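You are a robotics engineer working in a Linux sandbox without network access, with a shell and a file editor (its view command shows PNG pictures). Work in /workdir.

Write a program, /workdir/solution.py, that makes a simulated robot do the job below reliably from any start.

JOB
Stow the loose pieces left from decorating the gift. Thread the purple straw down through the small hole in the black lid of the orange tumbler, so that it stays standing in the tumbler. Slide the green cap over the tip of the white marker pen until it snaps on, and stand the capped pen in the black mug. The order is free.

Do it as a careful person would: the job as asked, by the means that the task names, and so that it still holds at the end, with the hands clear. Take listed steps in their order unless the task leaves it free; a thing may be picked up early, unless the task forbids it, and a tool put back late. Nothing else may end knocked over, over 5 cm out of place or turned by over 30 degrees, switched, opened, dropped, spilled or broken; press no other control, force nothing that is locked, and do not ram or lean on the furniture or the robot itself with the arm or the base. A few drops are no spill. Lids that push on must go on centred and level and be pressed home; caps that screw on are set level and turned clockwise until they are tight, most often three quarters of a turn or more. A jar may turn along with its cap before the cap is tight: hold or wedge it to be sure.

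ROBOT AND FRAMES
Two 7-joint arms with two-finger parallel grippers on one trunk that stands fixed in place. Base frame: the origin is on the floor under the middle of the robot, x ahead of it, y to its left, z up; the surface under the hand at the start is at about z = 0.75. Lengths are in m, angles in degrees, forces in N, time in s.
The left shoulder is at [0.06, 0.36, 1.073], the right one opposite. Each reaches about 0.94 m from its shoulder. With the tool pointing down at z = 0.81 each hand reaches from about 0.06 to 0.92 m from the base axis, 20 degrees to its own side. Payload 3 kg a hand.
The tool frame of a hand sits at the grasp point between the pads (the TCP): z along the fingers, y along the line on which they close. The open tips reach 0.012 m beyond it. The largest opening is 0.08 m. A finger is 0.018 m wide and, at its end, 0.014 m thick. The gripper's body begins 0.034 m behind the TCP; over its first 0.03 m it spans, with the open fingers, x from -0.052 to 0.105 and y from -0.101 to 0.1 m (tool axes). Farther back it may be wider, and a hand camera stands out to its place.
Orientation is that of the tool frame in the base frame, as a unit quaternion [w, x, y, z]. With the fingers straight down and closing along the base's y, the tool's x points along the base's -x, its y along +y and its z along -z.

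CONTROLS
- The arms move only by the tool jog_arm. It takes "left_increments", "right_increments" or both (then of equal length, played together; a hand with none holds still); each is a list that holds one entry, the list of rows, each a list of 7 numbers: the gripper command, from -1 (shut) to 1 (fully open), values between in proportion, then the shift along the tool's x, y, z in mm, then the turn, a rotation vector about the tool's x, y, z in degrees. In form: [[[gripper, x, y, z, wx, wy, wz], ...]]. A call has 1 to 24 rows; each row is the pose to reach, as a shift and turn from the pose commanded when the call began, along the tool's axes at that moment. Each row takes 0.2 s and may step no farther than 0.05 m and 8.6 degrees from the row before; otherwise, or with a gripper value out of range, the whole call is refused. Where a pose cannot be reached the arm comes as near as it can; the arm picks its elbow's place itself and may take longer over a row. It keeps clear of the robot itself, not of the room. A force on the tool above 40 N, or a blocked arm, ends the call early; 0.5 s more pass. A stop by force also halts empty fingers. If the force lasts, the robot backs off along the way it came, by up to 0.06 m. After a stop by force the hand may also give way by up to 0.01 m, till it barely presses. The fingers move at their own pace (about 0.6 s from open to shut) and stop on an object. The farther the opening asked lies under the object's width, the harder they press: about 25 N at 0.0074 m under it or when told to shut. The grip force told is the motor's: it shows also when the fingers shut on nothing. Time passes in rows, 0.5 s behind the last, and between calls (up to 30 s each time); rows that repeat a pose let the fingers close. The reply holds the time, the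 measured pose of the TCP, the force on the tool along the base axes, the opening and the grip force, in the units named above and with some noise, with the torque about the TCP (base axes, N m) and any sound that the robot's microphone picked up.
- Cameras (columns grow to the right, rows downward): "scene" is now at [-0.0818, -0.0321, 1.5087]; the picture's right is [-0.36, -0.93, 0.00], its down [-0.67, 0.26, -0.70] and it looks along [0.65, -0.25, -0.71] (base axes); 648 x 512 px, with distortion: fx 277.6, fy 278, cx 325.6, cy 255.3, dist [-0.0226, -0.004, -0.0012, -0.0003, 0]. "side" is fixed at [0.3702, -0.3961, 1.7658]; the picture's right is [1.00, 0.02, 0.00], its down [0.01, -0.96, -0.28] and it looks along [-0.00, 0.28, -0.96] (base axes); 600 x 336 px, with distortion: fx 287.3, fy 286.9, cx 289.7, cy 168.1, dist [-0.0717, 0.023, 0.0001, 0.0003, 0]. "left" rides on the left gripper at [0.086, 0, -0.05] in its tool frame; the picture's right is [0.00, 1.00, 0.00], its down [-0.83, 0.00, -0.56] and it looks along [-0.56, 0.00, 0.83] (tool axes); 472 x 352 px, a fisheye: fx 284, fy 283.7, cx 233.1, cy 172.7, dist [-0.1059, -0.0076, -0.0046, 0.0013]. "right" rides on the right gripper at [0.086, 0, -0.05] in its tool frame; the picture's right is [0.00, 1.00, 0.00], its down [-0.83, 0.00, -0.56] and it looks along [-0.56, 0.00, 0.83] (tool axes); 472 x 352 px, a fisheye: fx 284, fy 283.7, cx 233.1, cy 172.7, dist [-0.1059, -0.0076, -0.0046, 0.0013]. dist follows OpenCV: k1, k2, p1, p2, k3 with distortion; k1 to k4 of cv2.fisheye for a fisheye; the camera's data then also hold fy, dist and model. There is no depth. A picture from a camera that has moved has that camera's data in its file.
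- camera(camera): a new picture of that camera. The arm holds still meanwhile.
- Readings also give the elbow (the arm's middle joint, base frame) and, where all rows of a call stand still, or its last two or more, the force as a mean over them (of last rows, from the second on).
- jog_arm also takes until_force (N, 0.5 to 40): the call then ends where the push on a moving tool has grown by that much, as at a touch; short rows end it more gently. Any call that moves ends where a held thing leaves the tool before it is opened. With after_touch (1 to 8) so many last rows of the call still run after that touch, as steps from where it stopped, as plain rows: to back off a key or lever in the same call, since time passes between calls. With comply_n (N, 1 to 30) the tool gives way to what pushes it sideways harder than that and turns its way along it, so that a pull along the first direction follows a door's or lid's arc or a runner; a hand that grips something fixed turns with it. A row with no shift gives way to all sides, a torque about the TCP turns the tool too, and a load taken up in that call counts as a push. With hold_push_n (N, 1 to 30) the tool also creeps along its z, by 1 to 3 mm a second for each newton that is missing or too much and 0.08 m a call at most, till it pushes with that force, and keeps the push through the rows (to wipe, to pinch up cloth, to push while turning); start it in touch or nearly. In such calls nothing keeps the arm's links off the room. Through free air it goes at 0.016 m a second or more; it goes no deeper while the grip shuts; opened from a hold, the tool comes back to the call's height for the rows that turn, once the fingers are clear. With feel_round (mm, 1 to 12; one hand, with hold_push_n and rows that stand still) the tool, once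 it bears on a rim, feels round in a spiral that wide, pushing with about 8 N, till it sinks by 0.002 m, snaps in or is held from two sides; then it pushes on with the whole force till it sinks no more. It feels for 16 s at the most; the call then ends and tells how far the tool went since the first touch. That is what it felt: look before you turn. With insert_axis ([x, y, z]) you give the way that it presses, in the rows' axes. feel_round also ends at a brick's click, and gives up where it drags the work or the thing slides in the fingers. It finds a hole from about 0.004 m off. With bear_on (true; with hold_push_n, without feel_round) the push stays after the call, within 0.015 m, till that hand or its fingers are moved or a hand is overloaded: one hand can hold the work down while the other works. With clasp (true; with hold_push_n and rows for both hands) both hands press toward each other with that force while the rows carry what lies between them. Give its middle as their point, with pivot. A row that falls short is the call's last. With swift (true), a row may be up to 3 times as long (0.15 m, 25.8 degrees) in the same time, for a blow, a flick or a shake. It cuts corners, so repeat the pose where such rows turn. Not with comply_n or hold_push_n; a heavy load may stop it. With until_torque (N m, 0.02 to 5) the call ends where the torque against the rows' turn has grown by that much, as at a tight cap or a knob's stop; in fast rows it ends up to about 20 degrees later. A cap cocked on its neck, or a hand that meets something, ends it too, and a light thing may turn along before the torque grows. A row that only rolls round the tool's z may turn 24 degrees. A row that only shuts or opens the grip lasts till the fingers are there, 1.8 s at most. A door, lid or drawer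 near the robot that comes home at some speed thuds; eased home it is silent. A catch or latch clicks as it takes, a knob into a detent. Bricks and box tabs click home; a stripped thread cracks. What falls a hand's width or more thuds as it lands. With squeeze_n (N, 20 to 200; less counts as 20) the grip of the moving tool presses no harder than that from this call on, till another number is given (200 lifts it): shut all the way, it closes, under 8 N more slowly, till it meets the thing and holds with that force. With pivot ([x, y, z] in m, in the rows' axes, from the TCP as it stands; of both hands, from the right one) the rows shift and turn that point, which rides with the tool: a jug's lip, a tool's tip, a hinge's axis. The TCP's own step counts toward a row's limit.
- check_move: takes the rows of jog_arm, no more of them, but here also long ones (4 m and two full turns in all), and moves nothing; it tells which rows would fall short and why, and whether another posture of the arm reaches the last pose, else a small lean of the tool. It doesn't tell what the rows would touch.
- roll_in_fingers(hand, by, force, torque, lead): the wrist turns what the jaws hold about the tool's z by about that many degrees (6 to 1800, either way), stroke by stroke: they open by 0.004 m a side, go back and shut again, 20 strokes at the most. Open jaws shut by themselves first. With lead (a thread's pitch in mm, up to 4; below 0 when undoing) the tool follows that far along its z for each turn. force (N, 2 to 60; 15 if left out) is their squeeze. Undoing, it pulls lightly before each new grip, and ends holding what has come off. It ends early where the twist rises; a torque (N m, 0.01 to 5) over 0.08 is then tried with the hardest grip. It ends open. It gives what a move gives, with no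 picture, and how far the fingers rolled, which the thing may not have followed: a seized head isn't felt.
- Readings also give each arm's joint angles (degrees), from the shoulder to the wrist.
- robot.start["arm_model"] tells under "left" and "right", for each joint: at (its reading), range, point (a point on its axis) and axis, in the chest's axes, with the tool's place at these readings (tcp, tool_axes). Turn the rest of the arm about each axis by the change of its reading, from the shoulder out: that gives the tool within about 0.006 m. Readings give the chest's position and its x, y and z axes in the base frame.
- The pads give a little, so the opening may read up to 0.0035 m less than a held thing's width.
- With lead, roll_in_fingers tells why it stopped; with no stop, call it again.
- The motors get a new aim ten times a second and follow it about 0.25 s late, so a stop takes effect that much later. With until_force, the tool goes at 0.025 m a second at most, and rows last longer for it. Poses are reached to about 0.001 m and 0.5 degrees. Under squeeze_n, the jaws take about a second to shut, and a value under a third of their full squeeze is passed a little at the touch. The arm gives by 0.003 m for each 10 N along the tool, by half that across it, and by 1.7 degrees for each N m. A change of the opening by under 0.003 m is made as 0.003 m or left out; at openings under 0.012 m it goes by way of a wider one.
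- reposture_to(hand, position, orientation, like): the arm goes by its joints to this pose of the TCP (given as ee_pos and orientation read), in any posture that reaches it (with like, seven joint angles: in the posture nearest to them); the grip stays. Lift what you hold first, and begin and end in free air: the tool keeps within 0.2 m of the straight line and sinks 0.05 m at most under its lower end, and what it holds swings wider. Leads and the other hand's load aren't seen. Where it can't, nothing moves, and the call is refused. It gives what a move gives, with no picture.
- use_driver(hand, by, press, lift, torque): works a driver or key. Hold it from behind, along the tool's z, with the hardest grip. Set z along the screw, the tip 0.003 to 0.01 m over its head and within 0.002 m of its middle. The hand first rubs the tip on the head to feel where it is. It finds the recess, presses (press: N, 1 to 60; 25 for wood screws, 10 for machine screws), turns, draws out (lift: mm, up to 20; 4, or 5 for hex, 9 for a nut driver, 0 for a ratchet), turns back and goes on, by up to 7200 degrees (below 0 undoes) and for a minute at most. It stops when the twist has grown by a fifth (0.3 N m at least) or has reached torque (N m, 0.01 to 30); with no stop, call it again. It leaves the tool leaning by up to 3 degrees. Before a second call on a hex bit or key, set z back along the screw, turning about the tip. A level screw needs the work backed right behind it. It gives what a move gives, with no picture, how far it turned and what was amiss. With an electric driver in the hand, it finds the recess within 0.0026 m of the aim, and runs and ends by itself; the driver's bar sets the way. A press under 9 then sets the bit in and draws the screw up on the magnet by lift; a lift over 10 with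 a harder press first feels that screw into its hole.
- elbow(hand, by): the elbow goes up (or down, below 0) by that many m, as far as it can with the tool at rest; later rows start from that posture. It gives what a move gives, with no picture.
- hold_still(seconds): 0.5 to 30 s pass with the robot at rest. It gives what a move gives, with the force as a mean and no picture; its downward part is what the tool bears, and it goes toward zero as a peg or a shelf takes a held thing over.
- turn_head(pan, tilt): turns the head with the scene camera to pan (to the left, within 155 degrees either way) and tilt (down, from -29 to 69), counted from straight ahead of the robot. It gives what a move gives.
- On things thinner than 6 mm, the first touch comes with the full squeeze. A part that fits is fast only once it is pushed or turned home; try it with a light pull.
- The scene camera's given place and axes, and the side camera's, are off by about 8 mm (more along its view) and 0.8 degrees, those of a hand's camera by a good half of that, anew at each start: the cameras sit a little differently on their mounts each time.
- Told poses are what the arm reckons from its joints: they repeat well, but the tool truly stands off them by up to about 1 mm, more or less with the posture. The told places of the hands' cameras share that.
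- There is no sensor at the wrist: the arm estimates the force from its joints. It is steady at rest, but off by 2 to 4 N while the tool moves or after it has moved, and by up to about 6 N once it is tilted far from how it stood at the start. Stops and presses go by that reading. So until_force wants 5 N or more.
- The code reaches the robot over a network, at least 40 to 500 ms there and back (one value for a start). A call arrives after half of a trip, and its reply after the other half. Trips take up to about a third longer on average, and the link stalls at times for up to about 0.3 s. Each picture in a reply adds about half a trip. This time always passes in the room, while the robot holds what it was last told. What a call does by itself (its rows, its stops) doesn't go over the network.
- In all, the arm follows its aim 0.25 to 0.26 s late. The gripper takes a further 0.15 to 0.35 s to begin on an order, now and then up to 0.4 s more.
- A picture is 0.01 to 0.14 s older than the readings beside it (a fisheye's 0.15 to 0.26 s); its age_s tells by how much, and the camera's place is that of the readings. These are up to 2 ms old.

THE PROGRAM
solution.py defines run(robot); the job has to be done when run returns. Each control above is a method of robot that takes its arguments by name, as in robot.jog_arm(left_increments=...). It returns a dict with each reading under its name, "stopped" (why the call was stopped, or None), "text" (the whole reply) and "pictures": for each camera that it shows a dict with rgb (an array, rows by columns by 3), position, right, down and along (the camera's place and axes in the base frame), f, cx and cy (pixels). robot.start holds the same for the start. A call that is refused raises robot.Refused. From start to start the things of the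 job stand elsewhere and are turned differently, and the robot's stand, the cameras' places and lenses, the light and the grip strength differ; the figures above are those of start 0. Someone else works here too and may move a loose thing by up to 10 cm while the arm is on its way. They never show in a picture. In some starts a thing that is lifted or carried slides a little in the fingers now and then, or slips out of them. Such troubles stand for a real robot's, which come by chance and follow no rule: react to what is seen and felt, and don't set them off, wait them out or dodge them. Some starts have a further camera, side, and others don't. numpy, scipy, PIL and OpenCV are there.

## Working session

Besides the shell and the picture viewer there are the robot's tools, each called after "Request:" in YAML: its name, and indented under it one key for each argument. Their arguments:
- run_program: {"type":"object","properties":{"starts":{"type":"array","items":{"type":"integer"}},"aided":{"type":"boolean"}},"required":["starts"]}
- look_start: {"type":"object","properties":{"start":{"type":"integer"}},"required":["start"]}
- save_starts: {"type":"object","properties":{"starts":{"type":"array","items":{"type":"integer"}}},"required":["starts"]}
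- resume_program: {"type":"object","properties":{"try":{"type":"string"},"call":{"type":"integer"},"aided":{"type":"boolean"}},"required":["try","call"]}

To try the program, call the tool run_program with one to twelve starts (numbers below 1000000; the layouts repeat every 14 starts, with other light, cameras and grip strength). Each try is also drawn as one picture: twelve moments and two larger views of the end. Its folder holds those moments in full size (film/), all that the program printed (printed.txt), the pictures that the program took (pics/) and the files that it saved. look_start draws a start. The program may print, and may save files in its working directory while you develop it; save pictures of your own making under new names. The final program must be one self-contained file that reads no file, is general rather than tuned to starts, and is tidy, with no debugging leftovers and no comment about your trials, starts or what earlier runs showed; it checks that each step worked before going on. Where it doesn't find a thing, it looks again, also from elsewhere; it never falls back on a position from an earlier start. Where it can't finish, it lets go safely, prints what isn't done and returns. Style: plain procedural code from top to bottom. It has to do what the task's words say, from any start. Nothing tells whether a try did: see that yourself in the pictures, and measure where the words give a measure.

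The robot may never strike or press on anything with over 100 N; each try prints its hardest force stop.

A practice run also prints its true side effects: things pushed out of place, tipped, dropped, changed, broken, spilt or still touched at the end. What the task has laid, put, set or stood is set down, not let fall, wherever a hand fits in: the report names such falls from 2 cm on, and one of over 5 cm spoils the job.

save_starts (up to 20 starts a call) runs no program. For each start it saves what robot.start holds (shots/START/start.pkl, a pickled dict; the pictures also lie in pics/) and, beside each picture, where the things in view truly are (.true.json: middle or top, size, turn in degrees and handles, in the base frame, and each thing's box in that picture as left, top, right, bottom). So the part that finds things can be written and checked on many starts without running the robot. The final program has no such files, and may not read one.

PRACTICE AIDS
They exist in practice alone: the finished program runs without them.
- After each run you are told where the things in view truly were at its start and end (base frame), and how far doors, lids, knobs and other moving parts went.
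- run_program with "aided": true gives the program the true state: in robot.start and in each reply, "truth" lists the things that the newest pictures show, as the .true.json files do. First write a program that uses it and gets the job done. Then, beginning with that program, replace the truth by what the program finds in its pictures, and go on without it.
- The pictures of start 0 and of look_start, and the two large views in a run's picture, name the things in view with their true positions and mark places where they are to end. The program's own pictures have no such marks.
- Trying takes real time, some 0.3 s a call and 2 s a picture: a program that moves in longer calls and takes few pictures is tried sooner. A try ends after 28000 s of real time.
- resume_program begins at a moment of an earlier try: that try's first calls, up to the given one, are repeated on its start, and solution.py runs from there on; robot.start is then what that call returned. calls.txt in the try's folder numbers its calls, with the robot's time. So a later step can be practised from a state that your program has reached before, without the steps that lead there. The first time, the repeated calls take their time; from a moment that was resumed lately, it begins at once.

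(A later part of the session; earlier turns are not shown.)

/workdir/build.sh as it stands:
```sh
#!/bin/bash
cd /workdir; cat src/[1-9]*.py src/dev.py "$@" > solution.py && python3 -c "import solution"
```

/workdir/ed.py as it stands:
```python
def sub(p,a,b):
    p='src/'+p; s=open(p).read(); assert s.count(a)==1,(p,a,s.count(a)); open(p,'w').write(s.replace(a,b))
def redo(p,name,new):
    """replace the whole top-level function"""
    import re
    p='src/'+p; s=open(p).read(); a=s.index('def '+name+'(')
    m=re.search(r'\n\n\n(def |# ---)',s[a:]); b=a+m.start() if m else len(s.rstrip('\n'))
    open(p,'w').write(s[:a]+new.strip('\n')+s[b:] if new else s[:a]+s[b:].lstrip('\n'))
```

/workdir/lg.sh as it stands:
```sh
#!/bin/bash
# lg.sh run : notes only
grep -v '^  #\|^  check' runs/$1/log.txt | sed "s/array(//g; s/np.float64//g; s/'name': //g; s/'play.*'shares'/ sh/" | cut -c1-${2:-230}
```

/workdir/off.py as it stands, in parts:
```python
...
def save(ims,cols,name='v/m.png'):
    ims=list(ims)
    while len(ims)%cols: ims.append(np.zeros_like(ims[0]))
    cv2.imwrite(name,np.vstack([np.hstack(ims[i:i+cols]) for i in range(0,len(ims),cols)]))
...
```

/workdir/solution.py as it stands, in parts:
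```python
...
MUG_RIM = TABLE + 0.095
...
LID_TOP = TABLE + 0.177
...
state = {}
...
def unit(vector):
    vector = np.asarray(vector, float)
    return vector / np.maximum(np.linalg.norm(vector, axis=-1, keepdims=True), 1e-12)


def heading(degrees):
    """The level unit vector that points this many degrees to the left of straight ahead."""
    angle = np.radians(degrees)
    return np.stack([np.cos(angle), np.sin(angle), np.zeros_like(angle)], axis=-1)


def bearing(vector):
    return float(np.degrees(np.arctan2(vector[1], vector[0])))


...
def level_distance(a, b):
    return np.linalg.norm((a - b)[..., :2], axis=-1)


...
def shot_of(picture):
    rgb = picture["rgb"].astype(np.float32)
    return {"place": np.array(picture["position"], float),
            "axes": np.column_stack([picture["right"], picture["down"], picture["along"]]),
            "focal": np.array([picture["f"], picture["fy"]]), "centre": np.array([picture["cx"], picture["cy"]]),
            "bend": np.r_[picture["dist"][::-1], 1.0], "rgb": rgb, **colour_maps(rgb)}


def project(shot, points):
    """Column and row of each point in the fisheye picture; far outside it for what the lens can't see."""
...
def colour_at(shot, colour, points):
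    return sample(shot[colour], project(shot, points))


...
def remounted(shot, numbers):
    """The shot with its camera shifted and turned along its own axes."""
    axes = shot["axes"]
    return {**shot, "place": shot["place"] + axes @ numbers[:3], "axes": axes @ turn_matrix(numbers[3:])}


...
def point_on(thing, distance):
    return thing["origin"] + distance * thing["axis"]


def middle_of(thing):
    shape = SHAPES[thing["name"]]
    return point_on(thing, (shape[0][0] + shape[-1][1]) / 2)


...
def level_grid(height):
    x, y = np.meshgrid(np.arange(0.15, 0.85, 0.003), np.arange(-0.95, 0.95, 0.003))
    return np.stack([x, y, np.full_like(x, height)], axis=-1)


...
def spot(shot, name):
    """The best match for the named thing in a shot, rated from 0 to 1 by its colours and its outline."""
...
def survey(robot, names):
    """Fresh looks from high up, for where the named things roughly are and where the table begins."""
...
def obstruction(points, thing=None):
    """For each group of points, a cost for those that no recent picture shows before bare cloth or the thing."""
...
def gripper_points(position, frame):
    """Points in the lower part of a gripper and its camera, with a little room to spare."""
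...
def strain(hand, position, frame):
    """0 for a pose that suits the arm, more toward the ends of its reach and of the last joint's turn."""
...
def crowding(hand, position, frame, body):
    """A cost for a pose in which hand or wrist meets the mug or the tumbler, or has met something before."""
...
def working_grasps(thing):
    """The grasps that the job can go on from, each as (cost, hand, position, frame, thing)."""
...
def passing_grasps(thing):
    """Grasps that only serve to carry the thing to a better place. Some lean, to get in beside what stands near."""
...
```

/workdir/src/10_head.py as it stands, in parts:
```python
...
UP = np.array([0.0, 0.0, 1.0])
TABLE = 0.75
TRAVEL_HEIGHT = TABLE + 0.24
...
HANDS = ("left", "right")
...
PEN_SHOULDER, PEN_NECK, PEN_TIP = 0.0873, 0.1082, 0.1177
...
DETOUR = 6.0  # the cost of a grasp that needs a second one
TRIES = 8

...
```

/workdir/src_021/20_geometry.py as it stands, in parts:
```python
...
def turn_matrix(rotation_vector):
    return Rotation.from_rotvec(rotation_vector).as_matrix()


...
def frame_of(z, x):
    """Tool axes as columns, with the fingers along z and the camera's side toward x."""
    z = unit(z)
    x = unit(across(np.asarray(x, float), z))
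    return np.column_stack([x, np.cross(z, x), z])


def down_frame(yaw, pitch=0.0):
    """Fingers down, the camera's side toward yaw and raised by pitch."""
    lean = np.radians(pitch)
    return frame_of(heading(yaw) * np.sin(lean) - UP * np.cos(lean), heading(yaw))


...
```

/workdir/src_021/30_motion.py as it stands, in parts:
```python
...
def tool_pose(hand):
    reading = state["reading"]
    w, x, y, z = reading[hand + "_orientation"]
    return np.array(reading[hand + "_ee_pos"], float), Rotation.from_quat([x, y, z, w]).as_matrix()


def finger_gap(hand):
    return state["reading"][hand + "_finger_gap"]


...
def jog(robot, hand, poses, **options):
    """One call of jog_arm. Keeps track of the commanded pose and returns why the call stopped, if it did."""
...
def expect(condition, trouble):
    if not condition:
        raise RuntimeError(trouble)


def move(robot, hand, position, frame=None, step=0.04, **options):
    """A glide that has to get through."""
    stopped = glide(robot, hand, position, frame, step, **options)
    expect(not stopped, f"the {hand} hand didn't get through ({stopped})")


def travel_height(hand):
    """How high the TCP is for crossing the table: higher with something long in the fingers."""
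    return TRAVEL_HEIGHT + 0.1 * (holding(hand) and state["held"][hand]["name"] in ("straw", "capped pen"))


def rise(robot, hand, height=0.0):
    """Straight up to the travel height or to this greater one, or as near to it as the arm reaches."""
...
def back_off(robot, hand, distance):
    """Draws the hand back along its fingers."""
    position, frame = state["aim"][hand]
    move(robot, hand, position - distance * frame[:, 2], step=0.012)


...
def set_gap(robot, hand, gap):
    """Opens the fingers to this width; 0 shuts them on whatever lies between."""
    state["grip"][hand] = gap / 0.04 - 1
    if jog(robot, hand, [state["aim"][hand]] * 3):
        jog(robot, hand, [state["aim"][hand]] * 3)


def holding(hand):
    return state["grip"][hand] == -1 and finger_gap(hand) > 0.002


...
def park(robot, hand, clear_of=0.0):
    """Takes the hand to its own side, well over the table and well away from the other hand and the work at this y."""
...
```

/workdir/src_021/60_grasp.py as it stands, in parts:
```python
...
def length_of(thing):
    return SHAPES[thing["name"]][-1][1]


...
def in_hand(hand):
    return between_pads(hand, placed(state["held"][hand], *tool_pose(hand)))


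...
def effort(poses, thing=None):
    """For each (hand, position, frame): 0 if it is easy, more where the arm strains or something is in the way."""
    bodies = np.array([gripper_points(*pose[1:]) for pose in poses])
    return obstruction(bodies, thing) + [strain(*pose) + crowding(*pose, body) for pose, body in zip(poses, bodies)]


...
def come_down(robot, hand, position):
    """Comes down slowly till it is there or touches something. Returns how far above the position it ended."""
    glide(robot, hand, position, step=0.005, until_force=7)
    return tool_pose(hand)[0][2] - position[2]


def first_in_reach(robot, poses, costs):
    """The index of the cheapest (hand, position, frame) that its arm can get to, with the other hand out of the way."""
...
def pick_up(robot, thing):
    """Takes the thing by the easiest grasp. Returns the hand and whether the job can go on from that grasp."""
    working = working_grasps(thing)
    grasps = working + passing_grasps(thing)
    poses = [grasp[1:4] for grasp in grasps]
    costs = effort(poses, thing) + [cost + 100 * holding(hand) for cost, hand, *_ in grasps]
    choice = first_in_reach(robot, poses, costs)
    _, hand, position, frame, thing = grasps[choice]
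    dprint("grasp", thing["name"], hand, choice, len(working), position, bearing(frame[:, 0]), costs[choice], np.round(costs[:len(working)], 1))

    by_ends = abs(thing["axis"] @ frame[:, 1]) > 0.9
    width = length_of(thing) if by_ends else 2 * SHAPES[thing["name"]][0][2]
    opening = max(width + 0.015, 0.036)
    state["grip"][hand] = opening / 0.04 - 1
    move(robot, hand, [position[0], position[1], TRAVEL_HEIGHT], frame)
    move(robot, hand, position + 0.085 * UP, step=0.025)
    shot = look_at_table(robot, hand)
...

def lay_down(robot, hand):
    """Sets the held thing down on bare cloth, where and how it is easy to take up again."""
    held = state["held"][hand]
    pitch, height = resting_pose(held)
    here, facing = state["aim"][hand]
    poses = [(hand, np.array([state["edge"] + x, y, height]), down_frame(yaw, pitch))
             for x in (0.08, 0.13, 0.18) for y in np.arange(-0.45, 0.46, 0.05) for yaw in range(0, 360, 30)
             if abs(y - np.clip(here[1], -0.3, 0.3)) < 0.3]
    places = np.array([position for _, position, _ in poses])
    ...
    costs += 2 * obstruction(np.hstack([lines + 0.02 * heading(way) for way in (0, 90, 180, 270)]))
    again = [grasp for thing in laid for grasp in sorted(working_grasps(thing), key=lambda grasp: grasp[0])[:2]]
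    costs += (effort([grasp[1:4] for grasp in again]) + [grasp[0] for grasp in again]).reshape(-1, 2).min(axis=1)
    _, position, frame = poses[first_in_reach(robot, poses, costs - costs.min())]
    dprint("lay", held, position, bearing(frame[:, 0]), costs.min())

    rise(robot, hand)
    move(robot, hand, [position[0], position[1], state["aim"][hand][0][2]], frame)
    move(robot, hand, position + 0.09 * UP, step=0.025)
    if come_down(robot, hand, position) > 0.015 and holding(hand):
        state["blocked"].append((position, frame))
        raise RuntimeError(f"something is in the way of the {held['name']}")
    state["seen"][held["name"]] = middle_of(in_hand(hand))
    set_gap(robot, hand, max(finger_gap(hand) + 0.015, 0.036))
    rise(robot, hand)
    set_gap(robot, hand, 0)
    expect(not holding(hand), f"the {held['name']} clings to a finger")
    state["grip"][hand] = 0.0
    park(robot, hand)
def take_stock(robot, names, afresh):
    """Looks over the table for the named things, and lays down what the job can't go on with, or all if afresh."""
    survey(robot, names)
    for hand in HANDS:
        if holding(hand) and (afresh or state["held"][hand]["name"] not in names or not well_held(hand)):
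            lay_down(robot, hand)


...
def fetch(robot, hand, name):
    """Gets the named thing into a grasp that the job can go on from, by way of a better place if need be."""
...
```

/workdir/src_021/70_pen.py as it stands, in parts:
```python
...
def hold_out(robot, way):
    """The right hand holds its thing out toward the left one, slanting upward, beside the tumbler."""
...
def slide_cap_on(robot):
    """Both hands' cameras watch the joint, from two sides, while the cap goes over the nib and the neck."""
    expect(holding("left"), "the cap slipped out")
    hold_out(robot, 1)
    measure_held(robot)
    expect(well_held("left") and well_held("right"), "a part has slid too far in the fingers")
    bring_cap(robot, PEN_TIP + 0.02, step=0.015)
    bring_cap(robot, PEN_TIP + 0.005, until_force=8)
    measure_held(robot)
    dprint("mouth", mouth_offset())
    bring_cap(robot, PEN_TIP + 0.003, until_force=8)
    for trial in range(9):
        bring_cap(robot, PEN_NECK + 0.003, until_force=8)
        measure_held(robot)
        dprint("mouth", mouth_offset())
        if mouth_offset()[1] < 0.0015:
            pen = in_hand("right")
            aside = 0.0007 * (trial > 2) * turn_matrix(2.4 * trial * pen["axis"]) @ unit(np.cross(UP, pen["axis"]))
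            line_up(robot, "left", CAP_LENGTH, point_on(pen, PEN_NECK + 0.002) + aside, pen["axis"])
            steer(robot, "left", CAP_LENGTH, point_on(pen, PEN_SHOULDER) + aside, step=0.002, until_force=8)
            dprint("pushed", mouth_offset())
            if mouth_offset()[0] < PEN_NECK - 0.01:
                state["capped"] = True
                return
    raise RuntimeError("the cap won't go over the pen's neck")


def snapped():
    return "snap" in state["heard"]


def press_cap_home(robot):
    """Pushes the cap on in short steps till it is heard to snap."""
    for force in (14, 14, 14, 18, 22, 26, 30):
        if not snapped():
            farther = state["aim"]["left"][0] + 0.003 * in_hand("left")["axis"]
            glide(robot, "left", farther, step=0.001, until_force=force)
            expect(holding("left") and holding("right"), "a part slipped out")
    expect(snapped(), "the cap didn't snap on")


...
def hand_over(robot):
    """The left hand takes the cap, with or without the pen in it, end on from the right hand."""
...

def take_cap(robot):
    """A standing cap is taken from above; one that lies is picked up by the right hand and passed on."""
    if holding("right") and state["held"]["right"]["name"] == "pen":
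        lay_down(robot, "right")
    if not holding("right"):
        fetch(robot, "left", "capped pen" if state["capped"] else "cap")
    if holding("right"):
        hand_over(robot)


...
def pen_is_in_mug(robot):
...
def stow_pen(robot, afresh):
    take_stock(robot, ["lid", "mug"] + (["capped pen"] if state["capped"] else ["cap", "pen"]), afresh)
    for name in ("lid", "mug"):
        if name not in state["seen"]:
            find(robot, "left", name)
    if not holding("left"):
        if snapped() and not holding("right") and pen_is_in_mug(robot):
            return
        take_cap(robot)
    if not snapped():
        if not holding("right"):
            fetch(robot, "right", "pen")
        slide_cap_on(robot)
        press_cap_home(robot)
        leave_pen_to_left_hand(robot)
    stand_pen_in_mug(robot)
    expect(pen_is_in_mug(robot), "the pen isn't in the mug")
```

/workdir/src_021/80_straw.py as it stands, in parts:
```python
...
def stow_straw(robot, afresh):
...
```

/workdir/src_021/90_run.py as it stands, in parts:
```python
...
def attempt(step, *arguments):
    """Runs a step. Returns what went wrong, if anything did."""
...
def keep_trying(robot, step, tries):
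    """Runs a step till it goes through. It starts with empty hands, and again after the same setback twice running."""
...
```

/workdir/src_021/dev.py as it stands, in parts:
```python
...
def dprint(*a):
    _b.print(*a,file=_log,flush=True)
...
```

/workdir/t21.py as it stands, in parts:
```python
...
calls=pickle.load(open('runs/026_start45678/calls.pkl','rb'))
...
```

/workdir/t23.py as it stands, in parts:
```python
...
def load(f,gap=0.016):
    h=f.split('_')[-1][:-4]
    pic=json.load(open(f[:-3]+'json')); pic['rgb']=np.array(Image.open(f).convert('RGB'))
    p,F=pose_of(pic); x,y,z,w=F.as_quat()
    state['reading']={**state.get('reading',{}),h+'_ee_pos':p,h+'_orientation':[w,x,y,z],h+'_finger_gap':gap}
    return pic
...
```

```bash
cd /workdir && grep -n "Setback\|camera" runs/026_start45678/log.txt | sed -n 14,34p | cut -c1-150; cat > t26.py <<'EOF'
import pickle, sys, numpy as np
from PIL import Image
import solution as S
from solution import *
import t21
from t21 import calls
def view(i):
    c=calls[i]; h=c[1]['camera']; state['reading']=c[2]
    return remounted(shot_of(c[2]['pictures'][h]),state['mount'][h])
if __name__=='__main__':
    idx=[int(a) for a in sys.argv[1:]]
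    state['views']=[view(i) for i in idx]
    state['seen']={'lid':np.array([0.5,-0.05,LID_TOP]),'mug':np.array([0.577,0.178,MUG_RIM])}; state['edge']=0.28
    pen=spot(state['views'][-1],'pen'); print(pen['origin'],pen['axis'],pen['rating'])
    g=working_grasps(pen)+passing_grasps(pen)
    poses=[x[1:4] for x in g]; bodies=np.array([gripper_points(*p[1:]) for p in poses])
    ob=obstruction(bodies,pen); st=np.array([strain(*p) for p in poses]); cr=np.array([crowding(*p,b) for p,b in zip(poses,bodies)]); base=np.array([x[0] for x in g])
    tot=ob+st+cr+base
    for i in np.argsort(tot)[:10]: print(g[i][1],g[i][2],round(bearing(g[i][3][:,0])),round(np.degrees(np.arcsin(g[i][3][2,0]))),'ob %.1f st %.1f cr %.1f base %.1f'%(ob[i],st[i],cr[i],base[i]))
    Image.fromarray(np.uint8(np.hstack([np.vstack([v['rgb'],255*np.dstack([v['clear']]*3)]) for v in state['views'][-3:]]))).save('v/m.png')
EOF
```

```text
44:  #39 camera left idx 40 [('traw', [0.503, -0.404, 0.754], -30.0, 0), (' pen', [0.449, 0.179, 0.758], 1.0, 90), (' cap', [0.466, 0.21, 0.773], -78.
49:  #42 camera left idx 44 [('traw', [0.503, -0.404, 0.754], -30.0, 0), (' pen', [0.449, 0.179, 0.758], 1.0, 90), (' cap', [0.466, 0.21, 0.773], -78.
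57:  #49 camera right idx 51 [('traw', [0.503, -0.404, 0.754], -30.0, 0), (' pen', [0.449, 0.179, 0.758], 1.0, 90), (' cap', [0.501, 0.477, 0.976], -1
62:  #52 camera right idx 55 [('traw', [0.503, -0.404, 0.754], -30.0, 0), (' pen', [0.449, 0.179, 0.758], 1.0, 90), (' cap', [0.501, 0.477, 0.976], -1
69:Setback: the right hand couldn't rise (the held thing left the tool)
77:  #64 camera left idx 67 [('traw', [0.503, -0.404, 0.754], -30.0, 0), (' pen', [0.512, 0.098, 0.758], 33.0, 90), (' cap', [0.422, 0.5, 1.131], -108
79:  #66 camera right idx 69 [('traw', [0.503, -0.404, 0.754], -30.0, 0), (' pen', [0.512, 0.098, 0.758], 33.0, 90), (' cap', [0.422, 0.5, 1.131], -10
81:  #68 camera left idx 71 [('traw', [0.503, -0.404, 0.754], -30.0, 0), (' pen', [0.512, 0.098, 0.758], 33.0, 90), (' cap', [0.422, 0.2, 1.131], -107
83:  #70 camera right idx 73 [('traw', [0.503, -0.404, 0.754], -30.0, 0), (' pen', [0.512, 0.098, 0.758], 33.0, 90), (' cap', [0.422, 0.2, 1.131], -10
86:  #73 camera right idx 76 [('traw', [0.503, -0.404, 0.754], -30.0, 0), (' pen', [0.512, 0.098, 0.758], 33.0, 90), (' cap', [0.501, 0.42, 0.976], -1
88:Setback: there is no room for the hand
95:  #80 camera left idx 83 [('traw', [0.503, -0.404, 0.754], -30.0, 0), (' pen', [0.512, 0.098, 0.758], 33.0, 90), (' cap', [0.423, 0.5, 1.131], -107
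97:  #82 camera right idx 85 [('traw', [0.503, -0.404, 0.754], -30.0, 0), (' pen', [0.512, 0.098, 0.758], 33.0, 90), (' cap', [0.423, 0.5, 1.131], -10
100:Setback: the left hand didn't get through (the held thing left the tool)
106:  #89 camera left idx 92 [('traw', [0.503, -0.404, 0.754], -30.0, 0), (' pen', [0.512, 0.098, 0.758], 33.0, 90)]
108:  #91 camera right idx 94 [('traw', [0.503, -0.404, 0.754], -30.0, 0), (' pen', [0.512, 0.098, 0.758], 33.0, 90), (' cap', [0.431, 0.359, 0.759], 
110:  #93 camera left idx 96 [('traw', [0.503, -0.404, 0.754], -30.0, 0), (' pen', [0.512, 0.098, 0.758], 33.0, 90), (' cap', [0.431, 0.359, 0.759], -
112:  #95 camera right idx 98 [('traw', [0.503, -0.404, 0.754], -30.0, 0), (' pen', [0.512, 0.098, 0.758], 33.0, 90), (' cap', [0.431, 0.359, 0.759], 
115:  #98 camera left idx 101 [('traw', [0.503, -0.404, 0.754], -30.0, 0), (' pen', [0.512, 0.098, 0.758], 33.0, 90), (' cap', [0.431, 0.359, 0.759], 
121:  #102 camera left idx 106 [('traw', [0.503, -0.404, 0.754], -30.0, 0), (' pen', [0.512, 0.098, 0.758], 33.0, 90), (' cap', [0.431, 0.359, 0.759],
130:  #107 camera left idx 112 [('traw', [0.503, -0.404, 0.754], -30.0, 0), (' pen', [0.512, 0.098, 0.758], 33.0, 90), (' cap', [0.431, 0.359, 0.759],
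```

```bash
cd /workdir && python3 t26.py 67 69 71 73 76
```

```text
{'left': array([ 0.0011,  0.0003, -0.0028,  0.0009, -0.0023, -0.0081]), 'right': array([-0.0009,  0.0054,  0.0011,  0.0023, -0.0006, -0.0011])}
[0.5446 0.0499 0.7585] [-0.5503  0.835   0.    ] 0.9811320754716981
left [0.5329 0.0676 0.7631] 107 0 ob 0.0 st 0.0 cr 0.0 base 8.0
left [0.5267 0.077  0.7631] 107 0 ob 3.0 st 0.0 cr 0.0 base 7.7
left [0.5391 0.0583 0.7631] 107 0 ob 3.0 st 0.0 cr 0.0 base 8.2
left [0.5144 0.0957 0.7631] 91 0 ob 9.9 st 0.0 cr 7.2 base 12.3
left [0.5205 0.0864 0.7631] 107 0 ob 13.4 st 0.0 cr 13.2 base 7.5
left [0.5391 0.0583 0.7631] -73 0 ob 5.2 st 0.6 cr 22.0 base 8.2
left [0.5082 0.1051 0.7631] 91 0 ob 12.4 st 0.0 cr 11.4 base 12.5
left [0.5329 0.0676 0.7631] -73 0 ob 4.2 st 0.6 cr 30.0 base 8.0
right [0.525  0.0796 0.7631] 107 0 ob 3.0 st 0.3 cr 40.0 base 1.5
left [0.5267 0.077  0.7631] -73 0 ob 7.3 st 0.6 cr 30.0 base 7.7
```

View /workdir/v/m.png

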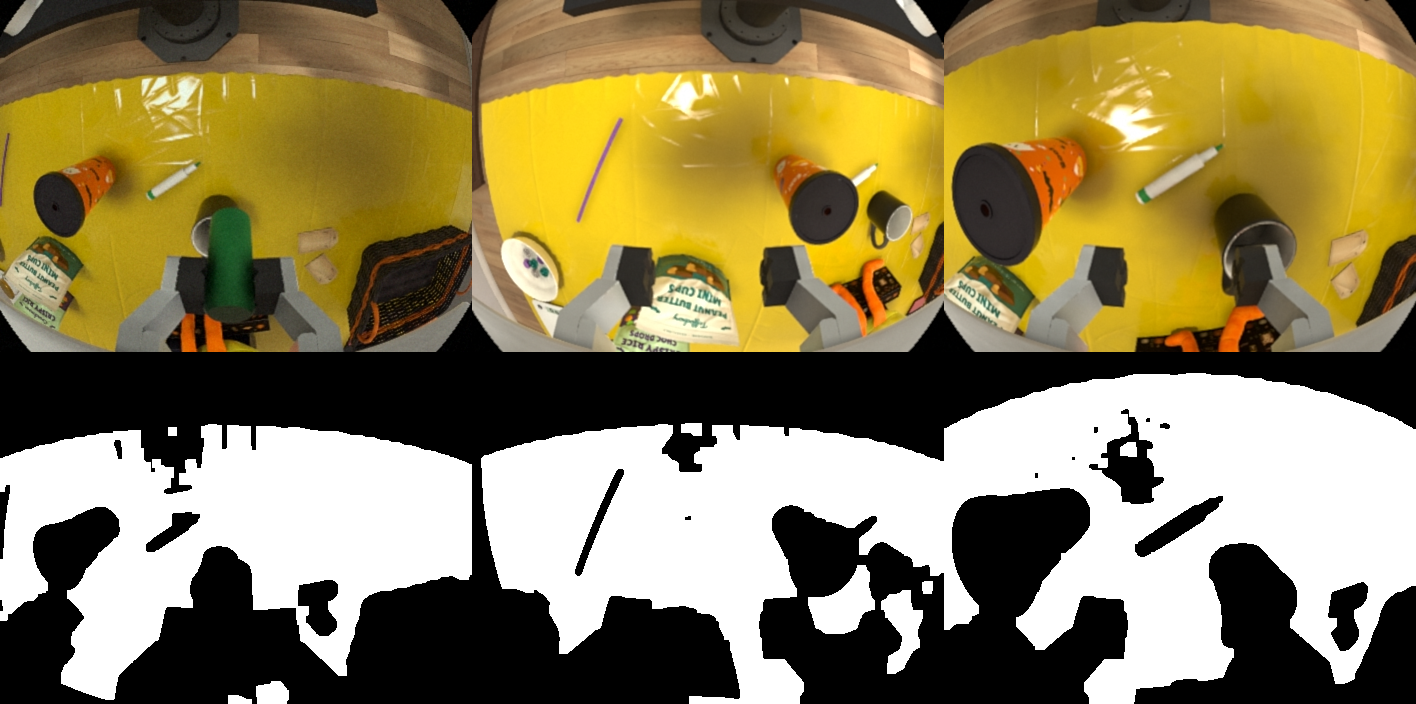

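```bash
cd /workdir && python3 - <<'EOF'
from ed import *
sub('10_head.py','TRIES = 8','TRIES = 12')
redo('30_motion.py','travel_height','''
def travel_height(hand):
    """How high the TCP is for crossing the table: higher with something long in the fingers."""
    return TRAVEL_HEIGHT + 0.1 * (holding(hand) and state["held"][hand]["name"] != "cap")
''')
sub('60_grasp.py','''    costs = effort(poses, thing) + [cost + 100 * holding(hand) for cost, hand, *_ in grasps]
    choice = first_in_reach(robot, poses, costs)
    _, hand, position, frame, thing = grasps[choice]
''','''    costs = effort(poses, thing) + [grasp[0] for grasp in grasps]
    costs[len(working):] += [2 * DETOUR * holding(hand) for hand, _, _ in poses[len(working):]]
    choice = first_in_reach(robot, poses, costs)
    _, hand, position, frame, thing = grasps[choice]
    if holding(hand):
        lay_down(robot, hand)
        survey(robot, [])
        return pick_up(robot, thing)
''')
sub('60_grasp.py','''    """Takes the thing by the easiest grasp. Returns the hand and whether the job can go on from that grasp."""
''','''    """Takes the thing by the easiest grasp; if the hand for that is full, it lays its load down first.

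    Returns the hand and whether the job can go on from that grasp."""
''')
sub('60_grasp.py','''def lay_down(robot, hand):''','''def swing_level(robot, hand, position, height):
    """Levels a thing that hangs out of the fingers, by an arc round its lower end as that rests on the table."""
    way = unit((middle_of(in_hand(hand)) - tool_pose(hand)[0]) * [1, 1, 0])
    top = position + (height + 0.01) * UP
    move(robot, hand, top, step=0.01)
    move(robot, hand, top + 1.1 * height * way, step=0.015)
    arc = [position + height * (np.cos(angle) * UP + 1.1 * (1 - np.sin(angle)) * way)
           for angle in np.linspace(0, np.pi / 2, 23)]
    jog(robot, hand, [(place, state["aim"][hand][1]) for place in arc + [position]], until_force=12)
    return tool_pose(hand)[0][2] - position[2]


def lay_down(robot, hand):''')
sub('60_grasp.py','''    move(robot, hand, position + 0.09 * UP, step=0.025)
    if come_down(robot, hand, position) > 0.015 and holding(hand):
''','''    move(robot, hand, position + max(length_of(held), 0.09) * UP, step=0.025)
    short = come_down(robot, hand, position)
    if short > 0.015 and holding(hand) and abs(in_hand(hand)["axis"][2]) < 0.7:
        short = swing_level(robot, hand, position, short)
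    if short > 0.025 and holding(hand):
''')
redo('70_pen.py','take_cap','''
def take_cap(robot):
    """A standing cap is taken from above; one that lies is picked up by the right hand and passed on."""
    if not holding("right") or state["held"]["right"]["name"] == "pen":
        fetch(robot, "left", "capped pen" if state["capped"] else "cap")
    if holding("right") and state["held"]["right"]["name"] != "pen":
        hand_over(robot)
''')
sub('70_pen.py','''    if not holding("left"):
        if snapped() and not holding("right") and pen_is_in_mug(robot):
            return
        take_cap(robot)
    if not snapped():
        if not holding("right"):
            fetch(robot, "right", "pen")
        slide_cap_on(robot)
''','''    if snapped() and not any(holding(hand) for hand in HANDS) and pen_is_in_mug(robot):
        return
    for _ in range(2):
        if not holding("left"):
            take_cap(robot)
        if not holding("right") and not snapped():
            fetch(robot, "right", "pen")
    if not snapped():
        slide_cap_on(robot)
''')
sub('70_pen.py','''    expect(holding("left"), "the cap slipped out")
    hold_out(robot, 1)''','''    expect(holding("left") and holding("right"), "a part slipped out")
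    hold_out(robot, 1)''')
EOF
./build.sh && cat > t27.py <<'EOF'
# how often is a dropped thing left without any grasp?
import pickle, sys, numpy as np, glob
from multiprocessing import Pool
import solution as S
from solution import *
S.dprint=lambda *a:None
def one(run):
    calls=pickle.load(open(run+'/calls.pkl','rb'))
    cams=[c for c in calls if c[0]=='camera']
    state.update(views=[],blocked=[],seen={},mount={h:np.zeros(6) for h in HANDS})
    views=[shot_of(c[2]['pictures'][c[1]['camera']]) for c in cams[:12]]
    views=[v for v in views if v['place'][2]>TABLE+0.44][:4]
    state['views']=views
    T={n:max((spot(v,n) for v in views),key=lambda m:m['rating']) for n in ('lid','mug','pen','cap','straw')}
    if min(t['rating'] for t in T.values())<0.3: return run,None
    grid=level_grid(TABLE); state['edge']=np.percentile(grid[sum(colour_at(s,'clear',grid) for s in views)>0.9][:,0],1)
    for n in ('pen','cap','straw'):
        for v in views:
            line=project(v,point_on(T[n],np.linspace(0,length_of(T[n]),12)[:,None]))
            cv2.polylines(v['clear'],[np.int32(line[line[:,0]>-100])],False,1.0,22)
    state['seen']={n:T[n]['origin'] for n in ('lid','mug')}
    rng=np.random.default_rng(0); out=[]
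    for name in ('pen','cap'):
        for k in range(70):
            mid=middle_of(T[name])*[1,1,0]+rng.normal(0,0.08,3)*[1,1,0]+(TABLE+0.0086)*UP
            ax=heading(rng.uniform(0,360)); t={'name':name,'axis':ax}; t['origin']=mid-ax*length_of(t)/2
            line=point_on(t,np.linspace(0,length_of(t),12)[:,None])
            dm=level_distance(line,state['seen']['mug']).min()-0.039-0.0086; dl=level_distance(line,state['seen']['lid']).min()-0.032-0.0086
            if dm<0 or dl<0 or line[:,0].min()<state['edge']: continue
            g=working_grasps(t)+passing_grasps(t)
            c=effort([x[1:4] for x in g],t)+[x[0] for x in g]
            out.append((name,c.min(),dm,dl,mid,bearing(ax)))
    return run,out
if __name__=='__main__':
    runs=[p[:-10] for p in sorted(glob.glob('runs/015*/calls.pkl'))][:8]
    res=Pool(2).map(one,runs); pickle.dump(res,open('v/room.pkl','wb'))
    np.set_printoptions(precision=3,suppress=True)
    for name in ('pen','cap'):
        A=[(run,o) for run,out in res if out for o in out if o[0]==name]; c=np.array([o[1] for _,o in A])
        print(name,len(c),'>40:',(c>40).sum(),'25-40:',((c>25)&(c<=40)).sum(),'15-25:',((c>15)&(c<=25)).sum())
        for run,o in A:
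            if o[1]>30: print('  ',run[9:],'%.0f dm %.3f dl %.3f'%o[1:4],o[4][:2],round(o[5]))
EOF
time python3 t27.py
```

```text
pen 443 >40: 9 25-40: 5 15-25: 13
   start30 61 dm 0.155 dl 0.006 [0.445 0.054] -26
   start31 62 dm 0.231 dl 0.007 [0.448 0.007] -26
   start33 49 dm 0.194 dl 0.012 [0.452 0.006] -26
   start33 34 dm 0.014 dl 0.269 [0.498 0.31 ] 66
   start36 60 dm 0.200 dl 0.016 [0.454 0.051] -26
   start36 37 dm 0.023 dl 0.269 [0.5   0.354] 66
   start37 47 dm 0.095 dl 0.012 [0.446 0.057] -26
   start37 48 dm 0.015 dl 0.035 [0.465 0.131] -96
   start38 39 dm 0.137 dl 0.014 [0.493 0.01 ] -26
   start38 50 dm 0.012 dl 0.079 [0.528 0.112] -72
   start39 62 dm 0.119 dl 0.008 [ 0.442 -0.   ] -26
   start40 56 dm 0.186 dl 0.021 [ 0.45  -0.035] -26
cap 483 >40: 3 25-40: 33 15-25: 60
   start30 36 dm 0.011 dl 0.233 [0.528 0.281] -148
   start30 35 dm 0.018 dl 0.166 [0.487 0.228] -90
   start30 33 dm 0.009 dl 0.189 [0.492 0.247] -135
   start30 34 dm 0.004 dl 0.124 [0.497 0.184] 70
   start31 30 dm 0.032 dl 0.365 [0.569 0.362] 93
   start33 32 dm 0.024 dl 0.289 [0.487 0.291] 39
   start33 34 dm 0.010 dl 0.215 [0.588 0.184] 103
   start36 32 dm 0.038 dl 0.291 [0.479 0.338] 39
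   start37 79 dm 0.004 dl 0.099 [0.512 0.124] 142
   start38 32 dm 0.001 dl 0.243 [0.577 0.237] -148
   start38 44 dm 0.012 dl 0.217 [0.629 0.187] 103
   start38 38 dm 0.002 dl 0.204 [0.528 0.207] -142
   start38 37 dm 0.000 dl 0.166 [0.519 0.174] 114
   start38 36 dm 0.013 dl 0.225 [0.529 0.224] 28
   start39 80 dm 0.029 dl 0.095 [0.505 0.069] 142
   start40 31 dm 0.019 dl 0.217 [0.49  0.177] -109
   start40 37 dm 0.007 dl 0.230 [0.506 0.186] 66
real	4m0.614s
user	7m50.424s
sys	0m5.583s
```

```bash
cd /workdir && cat > src/s_swing.py <<'EOF'


# ---- dev: make things hang out of the right fingers
def _swing_pen(robot, total):
    p=np.array([0.42,0.1,TABLE+0.36]); F=down_frame(90,45)
    park(robot,"left",0.2); rise(robot,"right",TABLE+0.36); move(robot,"right",p,F)
    pen=in_hand("right"); state["grip"]["left"]=0.03/0.04-1
    rise(robot,"left",TABLE+0.45)
    G=frame_of(-pen["axis"],[-1,0,0])
    move(robot,"left",point_on(pen,PEN_TIP+0.05),G)
    move(robot,"left",point_on(pen,PEN_NECK-0.001),step=0.004)
    set_gap(robot,"left",0); dprint("*** left gap",finger_gap("left"))
    pivot=p+F@[0,0,0.003]
    def arc(hand,deg):
        q,H=state["aim"][hand]; poses=[]
        for a in np.linspace(0,deg,21)[1:]:
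            R=turn_matrix(np.radians(a)*np.array([1.,0,0])); poses.append((pivot+R@(q-pivot),R@H))
        dprint("***",jog(robot,hand,poses+[poses[-1]]))
    arc("right",40); arc("left",-(total-40))
    set_gap(robot,"left",0.03); back_off(robot,"left",0.08); park(robot,"left",0.2)
    dprint("*** swung",finger_gap("right"))
def _run(robot):
    state.update(reading=robot.start, heard="", views=[], blocked=[], seen={}, held={}, edge=0.25,
                 capped=False, carried=False,
                 grip={hand: 1.0 for hand in HANDS}, mount={hand: np.zeros(6) for hand in HANDS})
    state["aim"] = {hand: tool_pose(hand) for hand in HANDS}
    for hand in HANDS:
        attempt(calibrate, robot, hand)
    take_stock(robot,["lid","mug","cap","pen"],True)
    fetch(robot,"left","cap"); lay_down(robot,"left"); survey(robot,[])
    fetch(robot,"right","pen")
    _swing_pen(robot,ANGLE)
    dprint("pen done",keep_trying(robot, lambda r,a,n=[]: (n.append(1),stow_pen(r,a and len(n)>1)), TRIES))
    keep_trying(robot, stow_straw, TRIES)
    # pull the straw out again from above, and believe that it is held as usual
    park(robot,"left"); hole=state["seen"]["lid"]*[1,1,0]
    state["grip"]["right"]=0.03/0.04-1
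    rise(robot,"right",TABLE+0.34); move(robot,"right",hole+(TABLE+0.34)*UP,down_frame(150))
    move(robot,"right",hole+(TABLE+0.22)*UP,step=0.005,until_force=7); set_gap(robot,"right",0)
    state["held"]["right"]={"name":"straw","origin":np.array([-0.209,0,0.008]),"axis":np.array([1.,0,0])}
    move(robot,"right",hole+(TABLE+0.44)*UP,step=0.008); move(robot,"right",hole+(TABLE+0.44)*UP+[0,-0.25,0])
    dprint("*** straw hangs",finger_gap("right"))
    dprint("straw done",keep_trying(robot, lambda r,a,n=[]: (n.append(1),stow_straw(r,a and len(n)>1)), TRIES))
    keep_trying(robot, withdraw, 3)
ANGLE=80
EOF
./build.sh src/s_swing.py
```

```text
(no output)
```

Request:
run_program:
  starts: [3,8]
  aided: true

```text
start 3: the program crashed; ended at 43 s after 23 calls; force stops 0; side effects: none; picture: runs/027_start3/film.png
truly, at the start (base frame, m): straw middle [0.477, -0.378, 0.754], turned 135.0 degrees; straw hole top [0.45, -0.05, 0.754], turned -100.0 degrees; marker pen middle [0.399, 0.179, 0.758], turned 1.0 degrees; mug top [0.567, 0.256, 0.757], turned -179.0 degrees; pouch of peanut butter cups middle [0.655, -0.225, 0.847], turned -112.0 degrees; tumbler lid middle [0.45, -0.05, 0.92], turned -90.0 degrees; mug middle [0.549, 0.255, 0.797], turned -179.0 degrees; candy corn plush toy middle [0.753, 0.192, 0.894]; marker cap middle [0.417, 0.21, 0.773], turned -90.0 degrees; black bath bomb box middle [0.748, 0.152, 0.804], turned -79.0 degrees; pouch of crispy chocolates middle [0.8, -0.315, 0.845], turned -102.0 degrees; halloween tumbler middle [0.45, -0.05, 0.836], turned -90.0 degrees; wooden gift tag middle [0.59, 0.375, 0.752], turned -82.0 degrees; navy box lid middle [0.856, 0.166, 0.862], turned -78.0 degrees; bath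 bomb box flap middle [0.773, 0.028, 0.803], turned to 0.0 degrees (shut 0.0, open 150.0); wooden gift tag middle [0.67, 0.4, 0.752], turned -140.0 degrees
truly, at the end (base frame, m): straw middle [0.477, -0.378, 0.754], turned 135.0 degrees; straw hole top [0.45, -0.05, 0.754], turned -100.0 degrees; marker pen middle [0.399, 0.179, 0.758], turned 1.0 degrees; marker cap middle [0.422, 0.204, 0.773], turned -100.0 degrees; mug middle [0.549, 0.255, 0.797], turned -179.0 degrees; halloween tumbler middle [0.45, -0.05, 0.836], turned -90.0 degrees; wooden gift tag middle [0.59, 0.375, 0.752], turned -82.0 degrees; tumbler lid middle [0.45, -0.05, 0.92], turned -90.0 degrees; pouch of peanut butter cups middle [0.655, -0.225, 0.847], turned -112.0 degrees; wooden gift tag middle [0.67, 0.4, 0.752], turned -140.0 degrees; black bath bomb box middle [0.748, 0.152, 0.804], turned -79.0 degrees; wrapped peanut butter cup middle [0.664, -0.596, 0.762], turned 70.0 degrees; wrapped peanut butter cup middle [0.648, -0.637, 0.762], turned 110.0 degrees; candy bowl middle [0.68, -0.625, 0.781], turned -90.0 degrees; candy jar lid middle [0.8, -0.5, 0.862], turned -90.0 degrees; wrapped peanut butter cup middle [0.702, -0.6, 0.762], turned 30.0 degrees
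truly, parts that move: bath bomb box flap turns from 0 (shut) to 150 (open) degrees: 0 at the start, 0 to 0 on the way, 0 at the end
Traceback (most recent call last):
  File "solution.py", line 1379, in run
    try: _run(p)
         ~~~~^^^
  File "solution.py", line 1410, in _run
    fetch(robot,"left","cap"); lay_down(robot,"left"); survey(robot,[])
    ~~~~~^^^^^^^^^^^^^^^^^^^^
  File "solution.py", line 926, in fetch
    taker, ready = pick_up(robot, find(robot, hand, name))
                   ~~~~~~~^^^^^^^^^^^^^^^^^^^^^^^^^^^^^^^^
  File "solution.py", line 842, in pick_up
    rise(robot, hand)
    ~~~~^^^^^^^^^^^^^
  File "solution.py", line 219, in rise
    expect(not stopped or state["aim"][hand][0][2] > TRAVEL_HEIGHT - 0.02,
    ~~~~~~^^^^^^^^^^^^^^^^^^^^^^^^^^^^^^^^^^^^^^^^^^^^^^^^^^^^^^^^^^^^^^^^
  File "solution.py", line 200, in expect
    raise RuntimeError(trouble)
RuntimeError: the left hand couldn't rise (the held thing left the tool)

start 8: the program ran to its end; ended at 1241 s after 625 calls; force stops 0; side effects: marker was dropped, not set down; straw was dropped, not set down; picture: runs/027_start8/film.png
truly, at the start (base frame, m): straw middle [0.404, -0.322, 0.754], turned -62.0 degrees; straw hole top [0.45, 0.0, 0.754], turned -100.0 degrees; marker pen middle [0.399, 0.229, 0.758], turned 1.0 degrees; mug top [0.543, 0.294, 0.757], turned 28.0 degrees; pouch of peanut butter cups middle [0.655, -0.175, 0.847], turned -112.0 degrees; mug middle [0.559, 0.302, 0.797], turned 28.0 degrees; tumbler lid middle [0.45, 0.0, 0.92], turned -90.0 degrees; candy corn plush toy middle [0.753, 0.242, 0.894]; pouch of crispy chocolates middle [0.8, -0.265, 0.845], turned -102.0 degrees; marker cap middle [0.417, 0.26, 0.773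], turned -90.0 degrees; black bath bomb box middle [0.748, 0.202, 0.804], turned -79.0 degrees; halloween tumbler middle [0.45, 0.0, 0.836], turned -90.0 degrees; candy jar lid middle [0.8, -0.45, 0.862], turned -90.0 degrees; wooden gift tag middle [0.59, 0.425, 0.752], turned -82.0 degrees; navy box lid middle [0.856, 0.216, 0.862], turned -78.0 degrees; bath bomb box flap middle [0.773, 0.078, 0.803], turned to 0.0 degrees (shut 0.0, open 150.0)
truly, at the end (base frame, m): straw middle [0.45, 0.0, 0.869], turned 45.0 degrees; straw hole top [0.45, 0.0, 0.754], turned -100.0 degrees; marker pen middle [0.751, -0.389, 0.758], turned 169.0 degrees; mug top [0.543, 0.294, 0.757], turned 28.0 degrees; mug middle [0.559, 0.302, 0.797], turned 28.0 degrees; wooden gift tag middle [0.59, 0.425, 0.752], turned -82.0 degrees; marker cap middle [0.581, 0.575, 0.774], turned 104.0 degrees; wooden gift tag middle [0.67, 0.45, 0.752], turned -140.0 degrees; wrapped peanut butter cup middle [0.664, -0.546, 0.762], turned 70.0 degrees; wrapped peanut butter cup middle [0.648, -0.587, 0.762], turned 110.0 degrees; candy bowl middle [0.68, -0.575, 0.781], turned -90.0 degrees; pouch of peanut butter cups middle [0.655, -0.175, 0.847], turned -112.0 degrees; wrapped peanut butter cup middle [0.683, -0.579, 0.762], turned -90.0 degrees; wrapped peanut butter cup middle [0.702, -0.55, 0.762], turned 30.0 degrees; candy jar lid middle [0.8, -0.45, 0.862], turned -90.0 degrees; wrapped peanut butter cup middle [0.691, -0.609, 0.762], turned -50.0 degrees
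truly, parts that move: bath bomb box flap turns from 0 (shut) to 150 (open) degrees: 0 at the start, 0 to 0 on the way, 0 at the end
Setback: the pen can't be made out in the fingers
Setback: the right hand didn't get through (the held thing left the tool)
Setback: the pen is nowhere to be seen
Setback: the pen is nowhere to be seen
Setback: the pen is nowhere to be seen
Setback: the pen is nowhere to be seen
Setback: the left hand didn't get through (the held thing left the tool)
Setback: the left hand couldn't rise (the held thing left the tool)
Setback: there is no room for the hand
Setback: there is no room for the hand
Setback: there is no room for the hand
Setback: there is no room for the hand
Setback: there is no room for the hand
Setback: the straw isn't in view
Setback: the straw isn't in view
```

```bash
cd /workdir && ./lg.sh 027_start8 200 | grep -v '^$' | head -70
```

```text
grasp cap left 11 24 [0.4162 0.2604 0.788 ] 165.0 0.1684135815612801 [50.  56.  52.  14.2  5.6 38.9 51.1 54.8 53.5 42.9  5.5  0.2  4.2  4.4  3.3  0.5  0.7 38.1 51.  55.6 54.9 44.3  7.  11.3]
closer [ 0.0002  0.0001 -0.    ] [0.9565]
lay {'cap', 'origin': [-0.   ,  0.   , -0.009]), 'axis': [-0.0015,  0.    ,  1.    ])} [0.459 0.45  0.788] 180.0 1.054380339675453
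grasp pen right 6 14 [0.3988 0.2059 0.7631] 91.35098916647163 0.9748241234275576 [ 3.4  4.2 25.7 27.6  1.4  2.5  1.   1.8  1.2  2.   2.2  3.   3.9  4.7]
closer [ 0.0005  0.0001 -0.    ] [0.934]
*** left gap 0.0
*** None
*** None
*** swung 0.0155
grasp cap left 12 24 [0.4592 0.4502 0.788 ] 180.0 0.0 [10.6 12.2 11.2 15.2 14.4 14.2 14.7  8.8  4.9  0.5  0.3  0.2  0.   7.5  9.8 14.2 13.7 13.9 14.7 11.1 12.3 12.4 11.3 11.7]
closer [ 0.     -0.0001 -0.0001] [1.]
sight left [0.9099] [0.9106] 2.3528014175311376e-06
sight right [0.1483] [0.229] 0.027944065193729332
Setback: the pen can't be made out in the fingers
Setback: the right hand didn't get through (the held thing left the tool)
Setback: the pen is nowhere to be seen
Setback: the pen is nowhere to be seen
lay {'cap', 'origin': [ 0.0006, -0.0005, -0.0093]), 'axis': [-0.0133, -0.0027,  0.9999])} [0.409  0.3    0.7877] 180.0 1.0912206795190902
grasp cap left 12 24 [0.4079 0.3002 0.788 ] 180.0 0.28305204378131776 [54.5 48.3  4.9  1.8 42.8 50.9 51.9 50.1 21.4  3.8  0.6  0.4  0.3  0.4  0.6  0.8 42.2 50.6 51.9 50.7 22.7  5.3 22.  49.9]
closer [ 0.0003 -0.0001 -0.0001] [1.]
Setback: the pen is nowhere to be seen
lay {'cap', 'origin': [-0.0003,  0.    , -0.0092]), 'axis': [-0., -0.,  1.])} [0.409  0.3    0.7878] 180.0 1.1304290465904034
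grasp cap left 12 24 [0.4096 0.3002 0.788 ] 180.0 0.25541427973048425 [55.7 50.6  6.2  4.8 44.  52.2 53.3 51.7 22.9  3.8  0.6  0.4  0.3  0.4  0.6  0.8 43.3 51.9 53.3 52.3 24.2  5.3 24.4 50.8]
closer [ 0.0002  0.0001 -0.0001] [1.]
Setback: the pen is nowhere to be seen
Setback: the left hand didn't get through (the held thing left the tool)
grasp cap left 131 7 [0.4757 0.5804 0.7631] 163.44197882797093 6.27 [48.6 43.  38.4 32.  32.4 33.5 35.4]
closer [0.0011 0.0002 0.    ] [1.]
mouth [93.4706 90.2421 90.0472 91.2739]
grasp cap left 21 7 [0.4768 0.5803 0.7631] 164.47478276543274 6.27 [65.  62.  61.3 62.3 65.2 68.2 70.9]
closer [ 0.0001 -0.      0.    ] [1.]
Setback: the left hand couldn't rise (the held thing left the tool)
Setback: there is no room for the hand
Setback: there is no room for the hand
Setback: there is no room for the hand
Setback: there is no room for the hand
Setback: there is no room for the hand
pen done False
grasp straw right 1 2 [ 0.4484 -0.4047  0.7641] -61.55483771111309 0.0 [0.8 0. ]
closer [ 0.0007  0.0004 -0.    ] [1.]
straw [0.4505 0.0099 0.9549] [ 0.002  -0.038   0.9993] [0.6875 0.6406] lid [0.4503 0.0002 0.9268] [0.7975 0.9583] 0.9291724695099725
straw [ 0.4505 -0.0009  0.9359] [-0.0042 -0.007   1.    ] [0.7812 0.7812] lid [0.4502 0.0001 0.9268] [0.9722 0.8053] 0.9443736837969886
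tip [-0.     -0.0003  0.0036]
passes -0.0003123944119202394 [ 0.0001  0.0003 -0.    ] [0.8438] [0.8246]
passes -0.0006688343209398118 [ 0.0002  0.0003 -0.    ] [0.6094] [0.8205]
bottom [ 0.4503 -0.0006  0.7543] 0.7472999676451314
in tumbler [np.float32(0.74151117), np.float32(0.7393136)]
*** straw hangs 0.0076
straw [0.4588 0.0066 0.9561] [-0.0041 -0.0631  0.998 ] [0. 0.] lid [0.4506 0.0001 0.9268] [0.8715 0.9722] 0.9722222222222222
Setback: the straw isn't in view
straw [0.4505 0.0115 0.9546] [ 0.0019 -0.0523  0.9986] [0. 0.] lid [0.4504 0.0001 0.9268] [0.838  0.9722] 0.9722222222222222
Setback: the straw isn't in view
in tumbler [np.float32(0.048373543), np.float32(0.053321023)]
grasp straw left 21 2 [0.6493 0.0472 0.7631] 179.71891280863693 16.459171597633137 [42.8 51.6]
closer [-0.0004  0.0002 -0.    ] [0.7225]
lay {'straw', 'origin': [0.0448, 0.    , 0.0087]), 'axis': [-1.   , -0.   ,  0.002])} [0.359  0.25   0.7631] -90.00000000000001 3.80277002587047
grasp straw right 0 2 [0.358  0.2312 0.7641] -89.77212862874545 0.0 [ 0.  43.5]
closer [0.0015 0.0007 0.    ] [1.]
straw [0.4502 0.0001 0.9553] [0.0009 0.003  1.    ] [0.6935 0.6613] lid [0.4503 0.0002 0.9268] [0.8443 0.9004] 0.8998965989975702
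straw [ 0.4501 -0.0001  0.9351] [0.0022 0.0014 1.    ] [0.7812 0.7656] lid [0.4501 0.0001 0.9267] [0.9304 0.8112] 0.9170083453257879
tip [ 0.0002 -0.0002  0.0044]
passes -0.0001487069086325538 [ 0.0002  0.0005 -0.0001] [0.871] [0.8242]
passes 0.00039175588973873536 [ 0.0003  0.0005 -0.0001] [0.5806] [0.8285]
bottom [ 0.4501 -0.0001  0.754 ] 0.7493127639730758
in tumbler [np.float32(0.7413718), np.float32(0.7409978)]
straw done True
```

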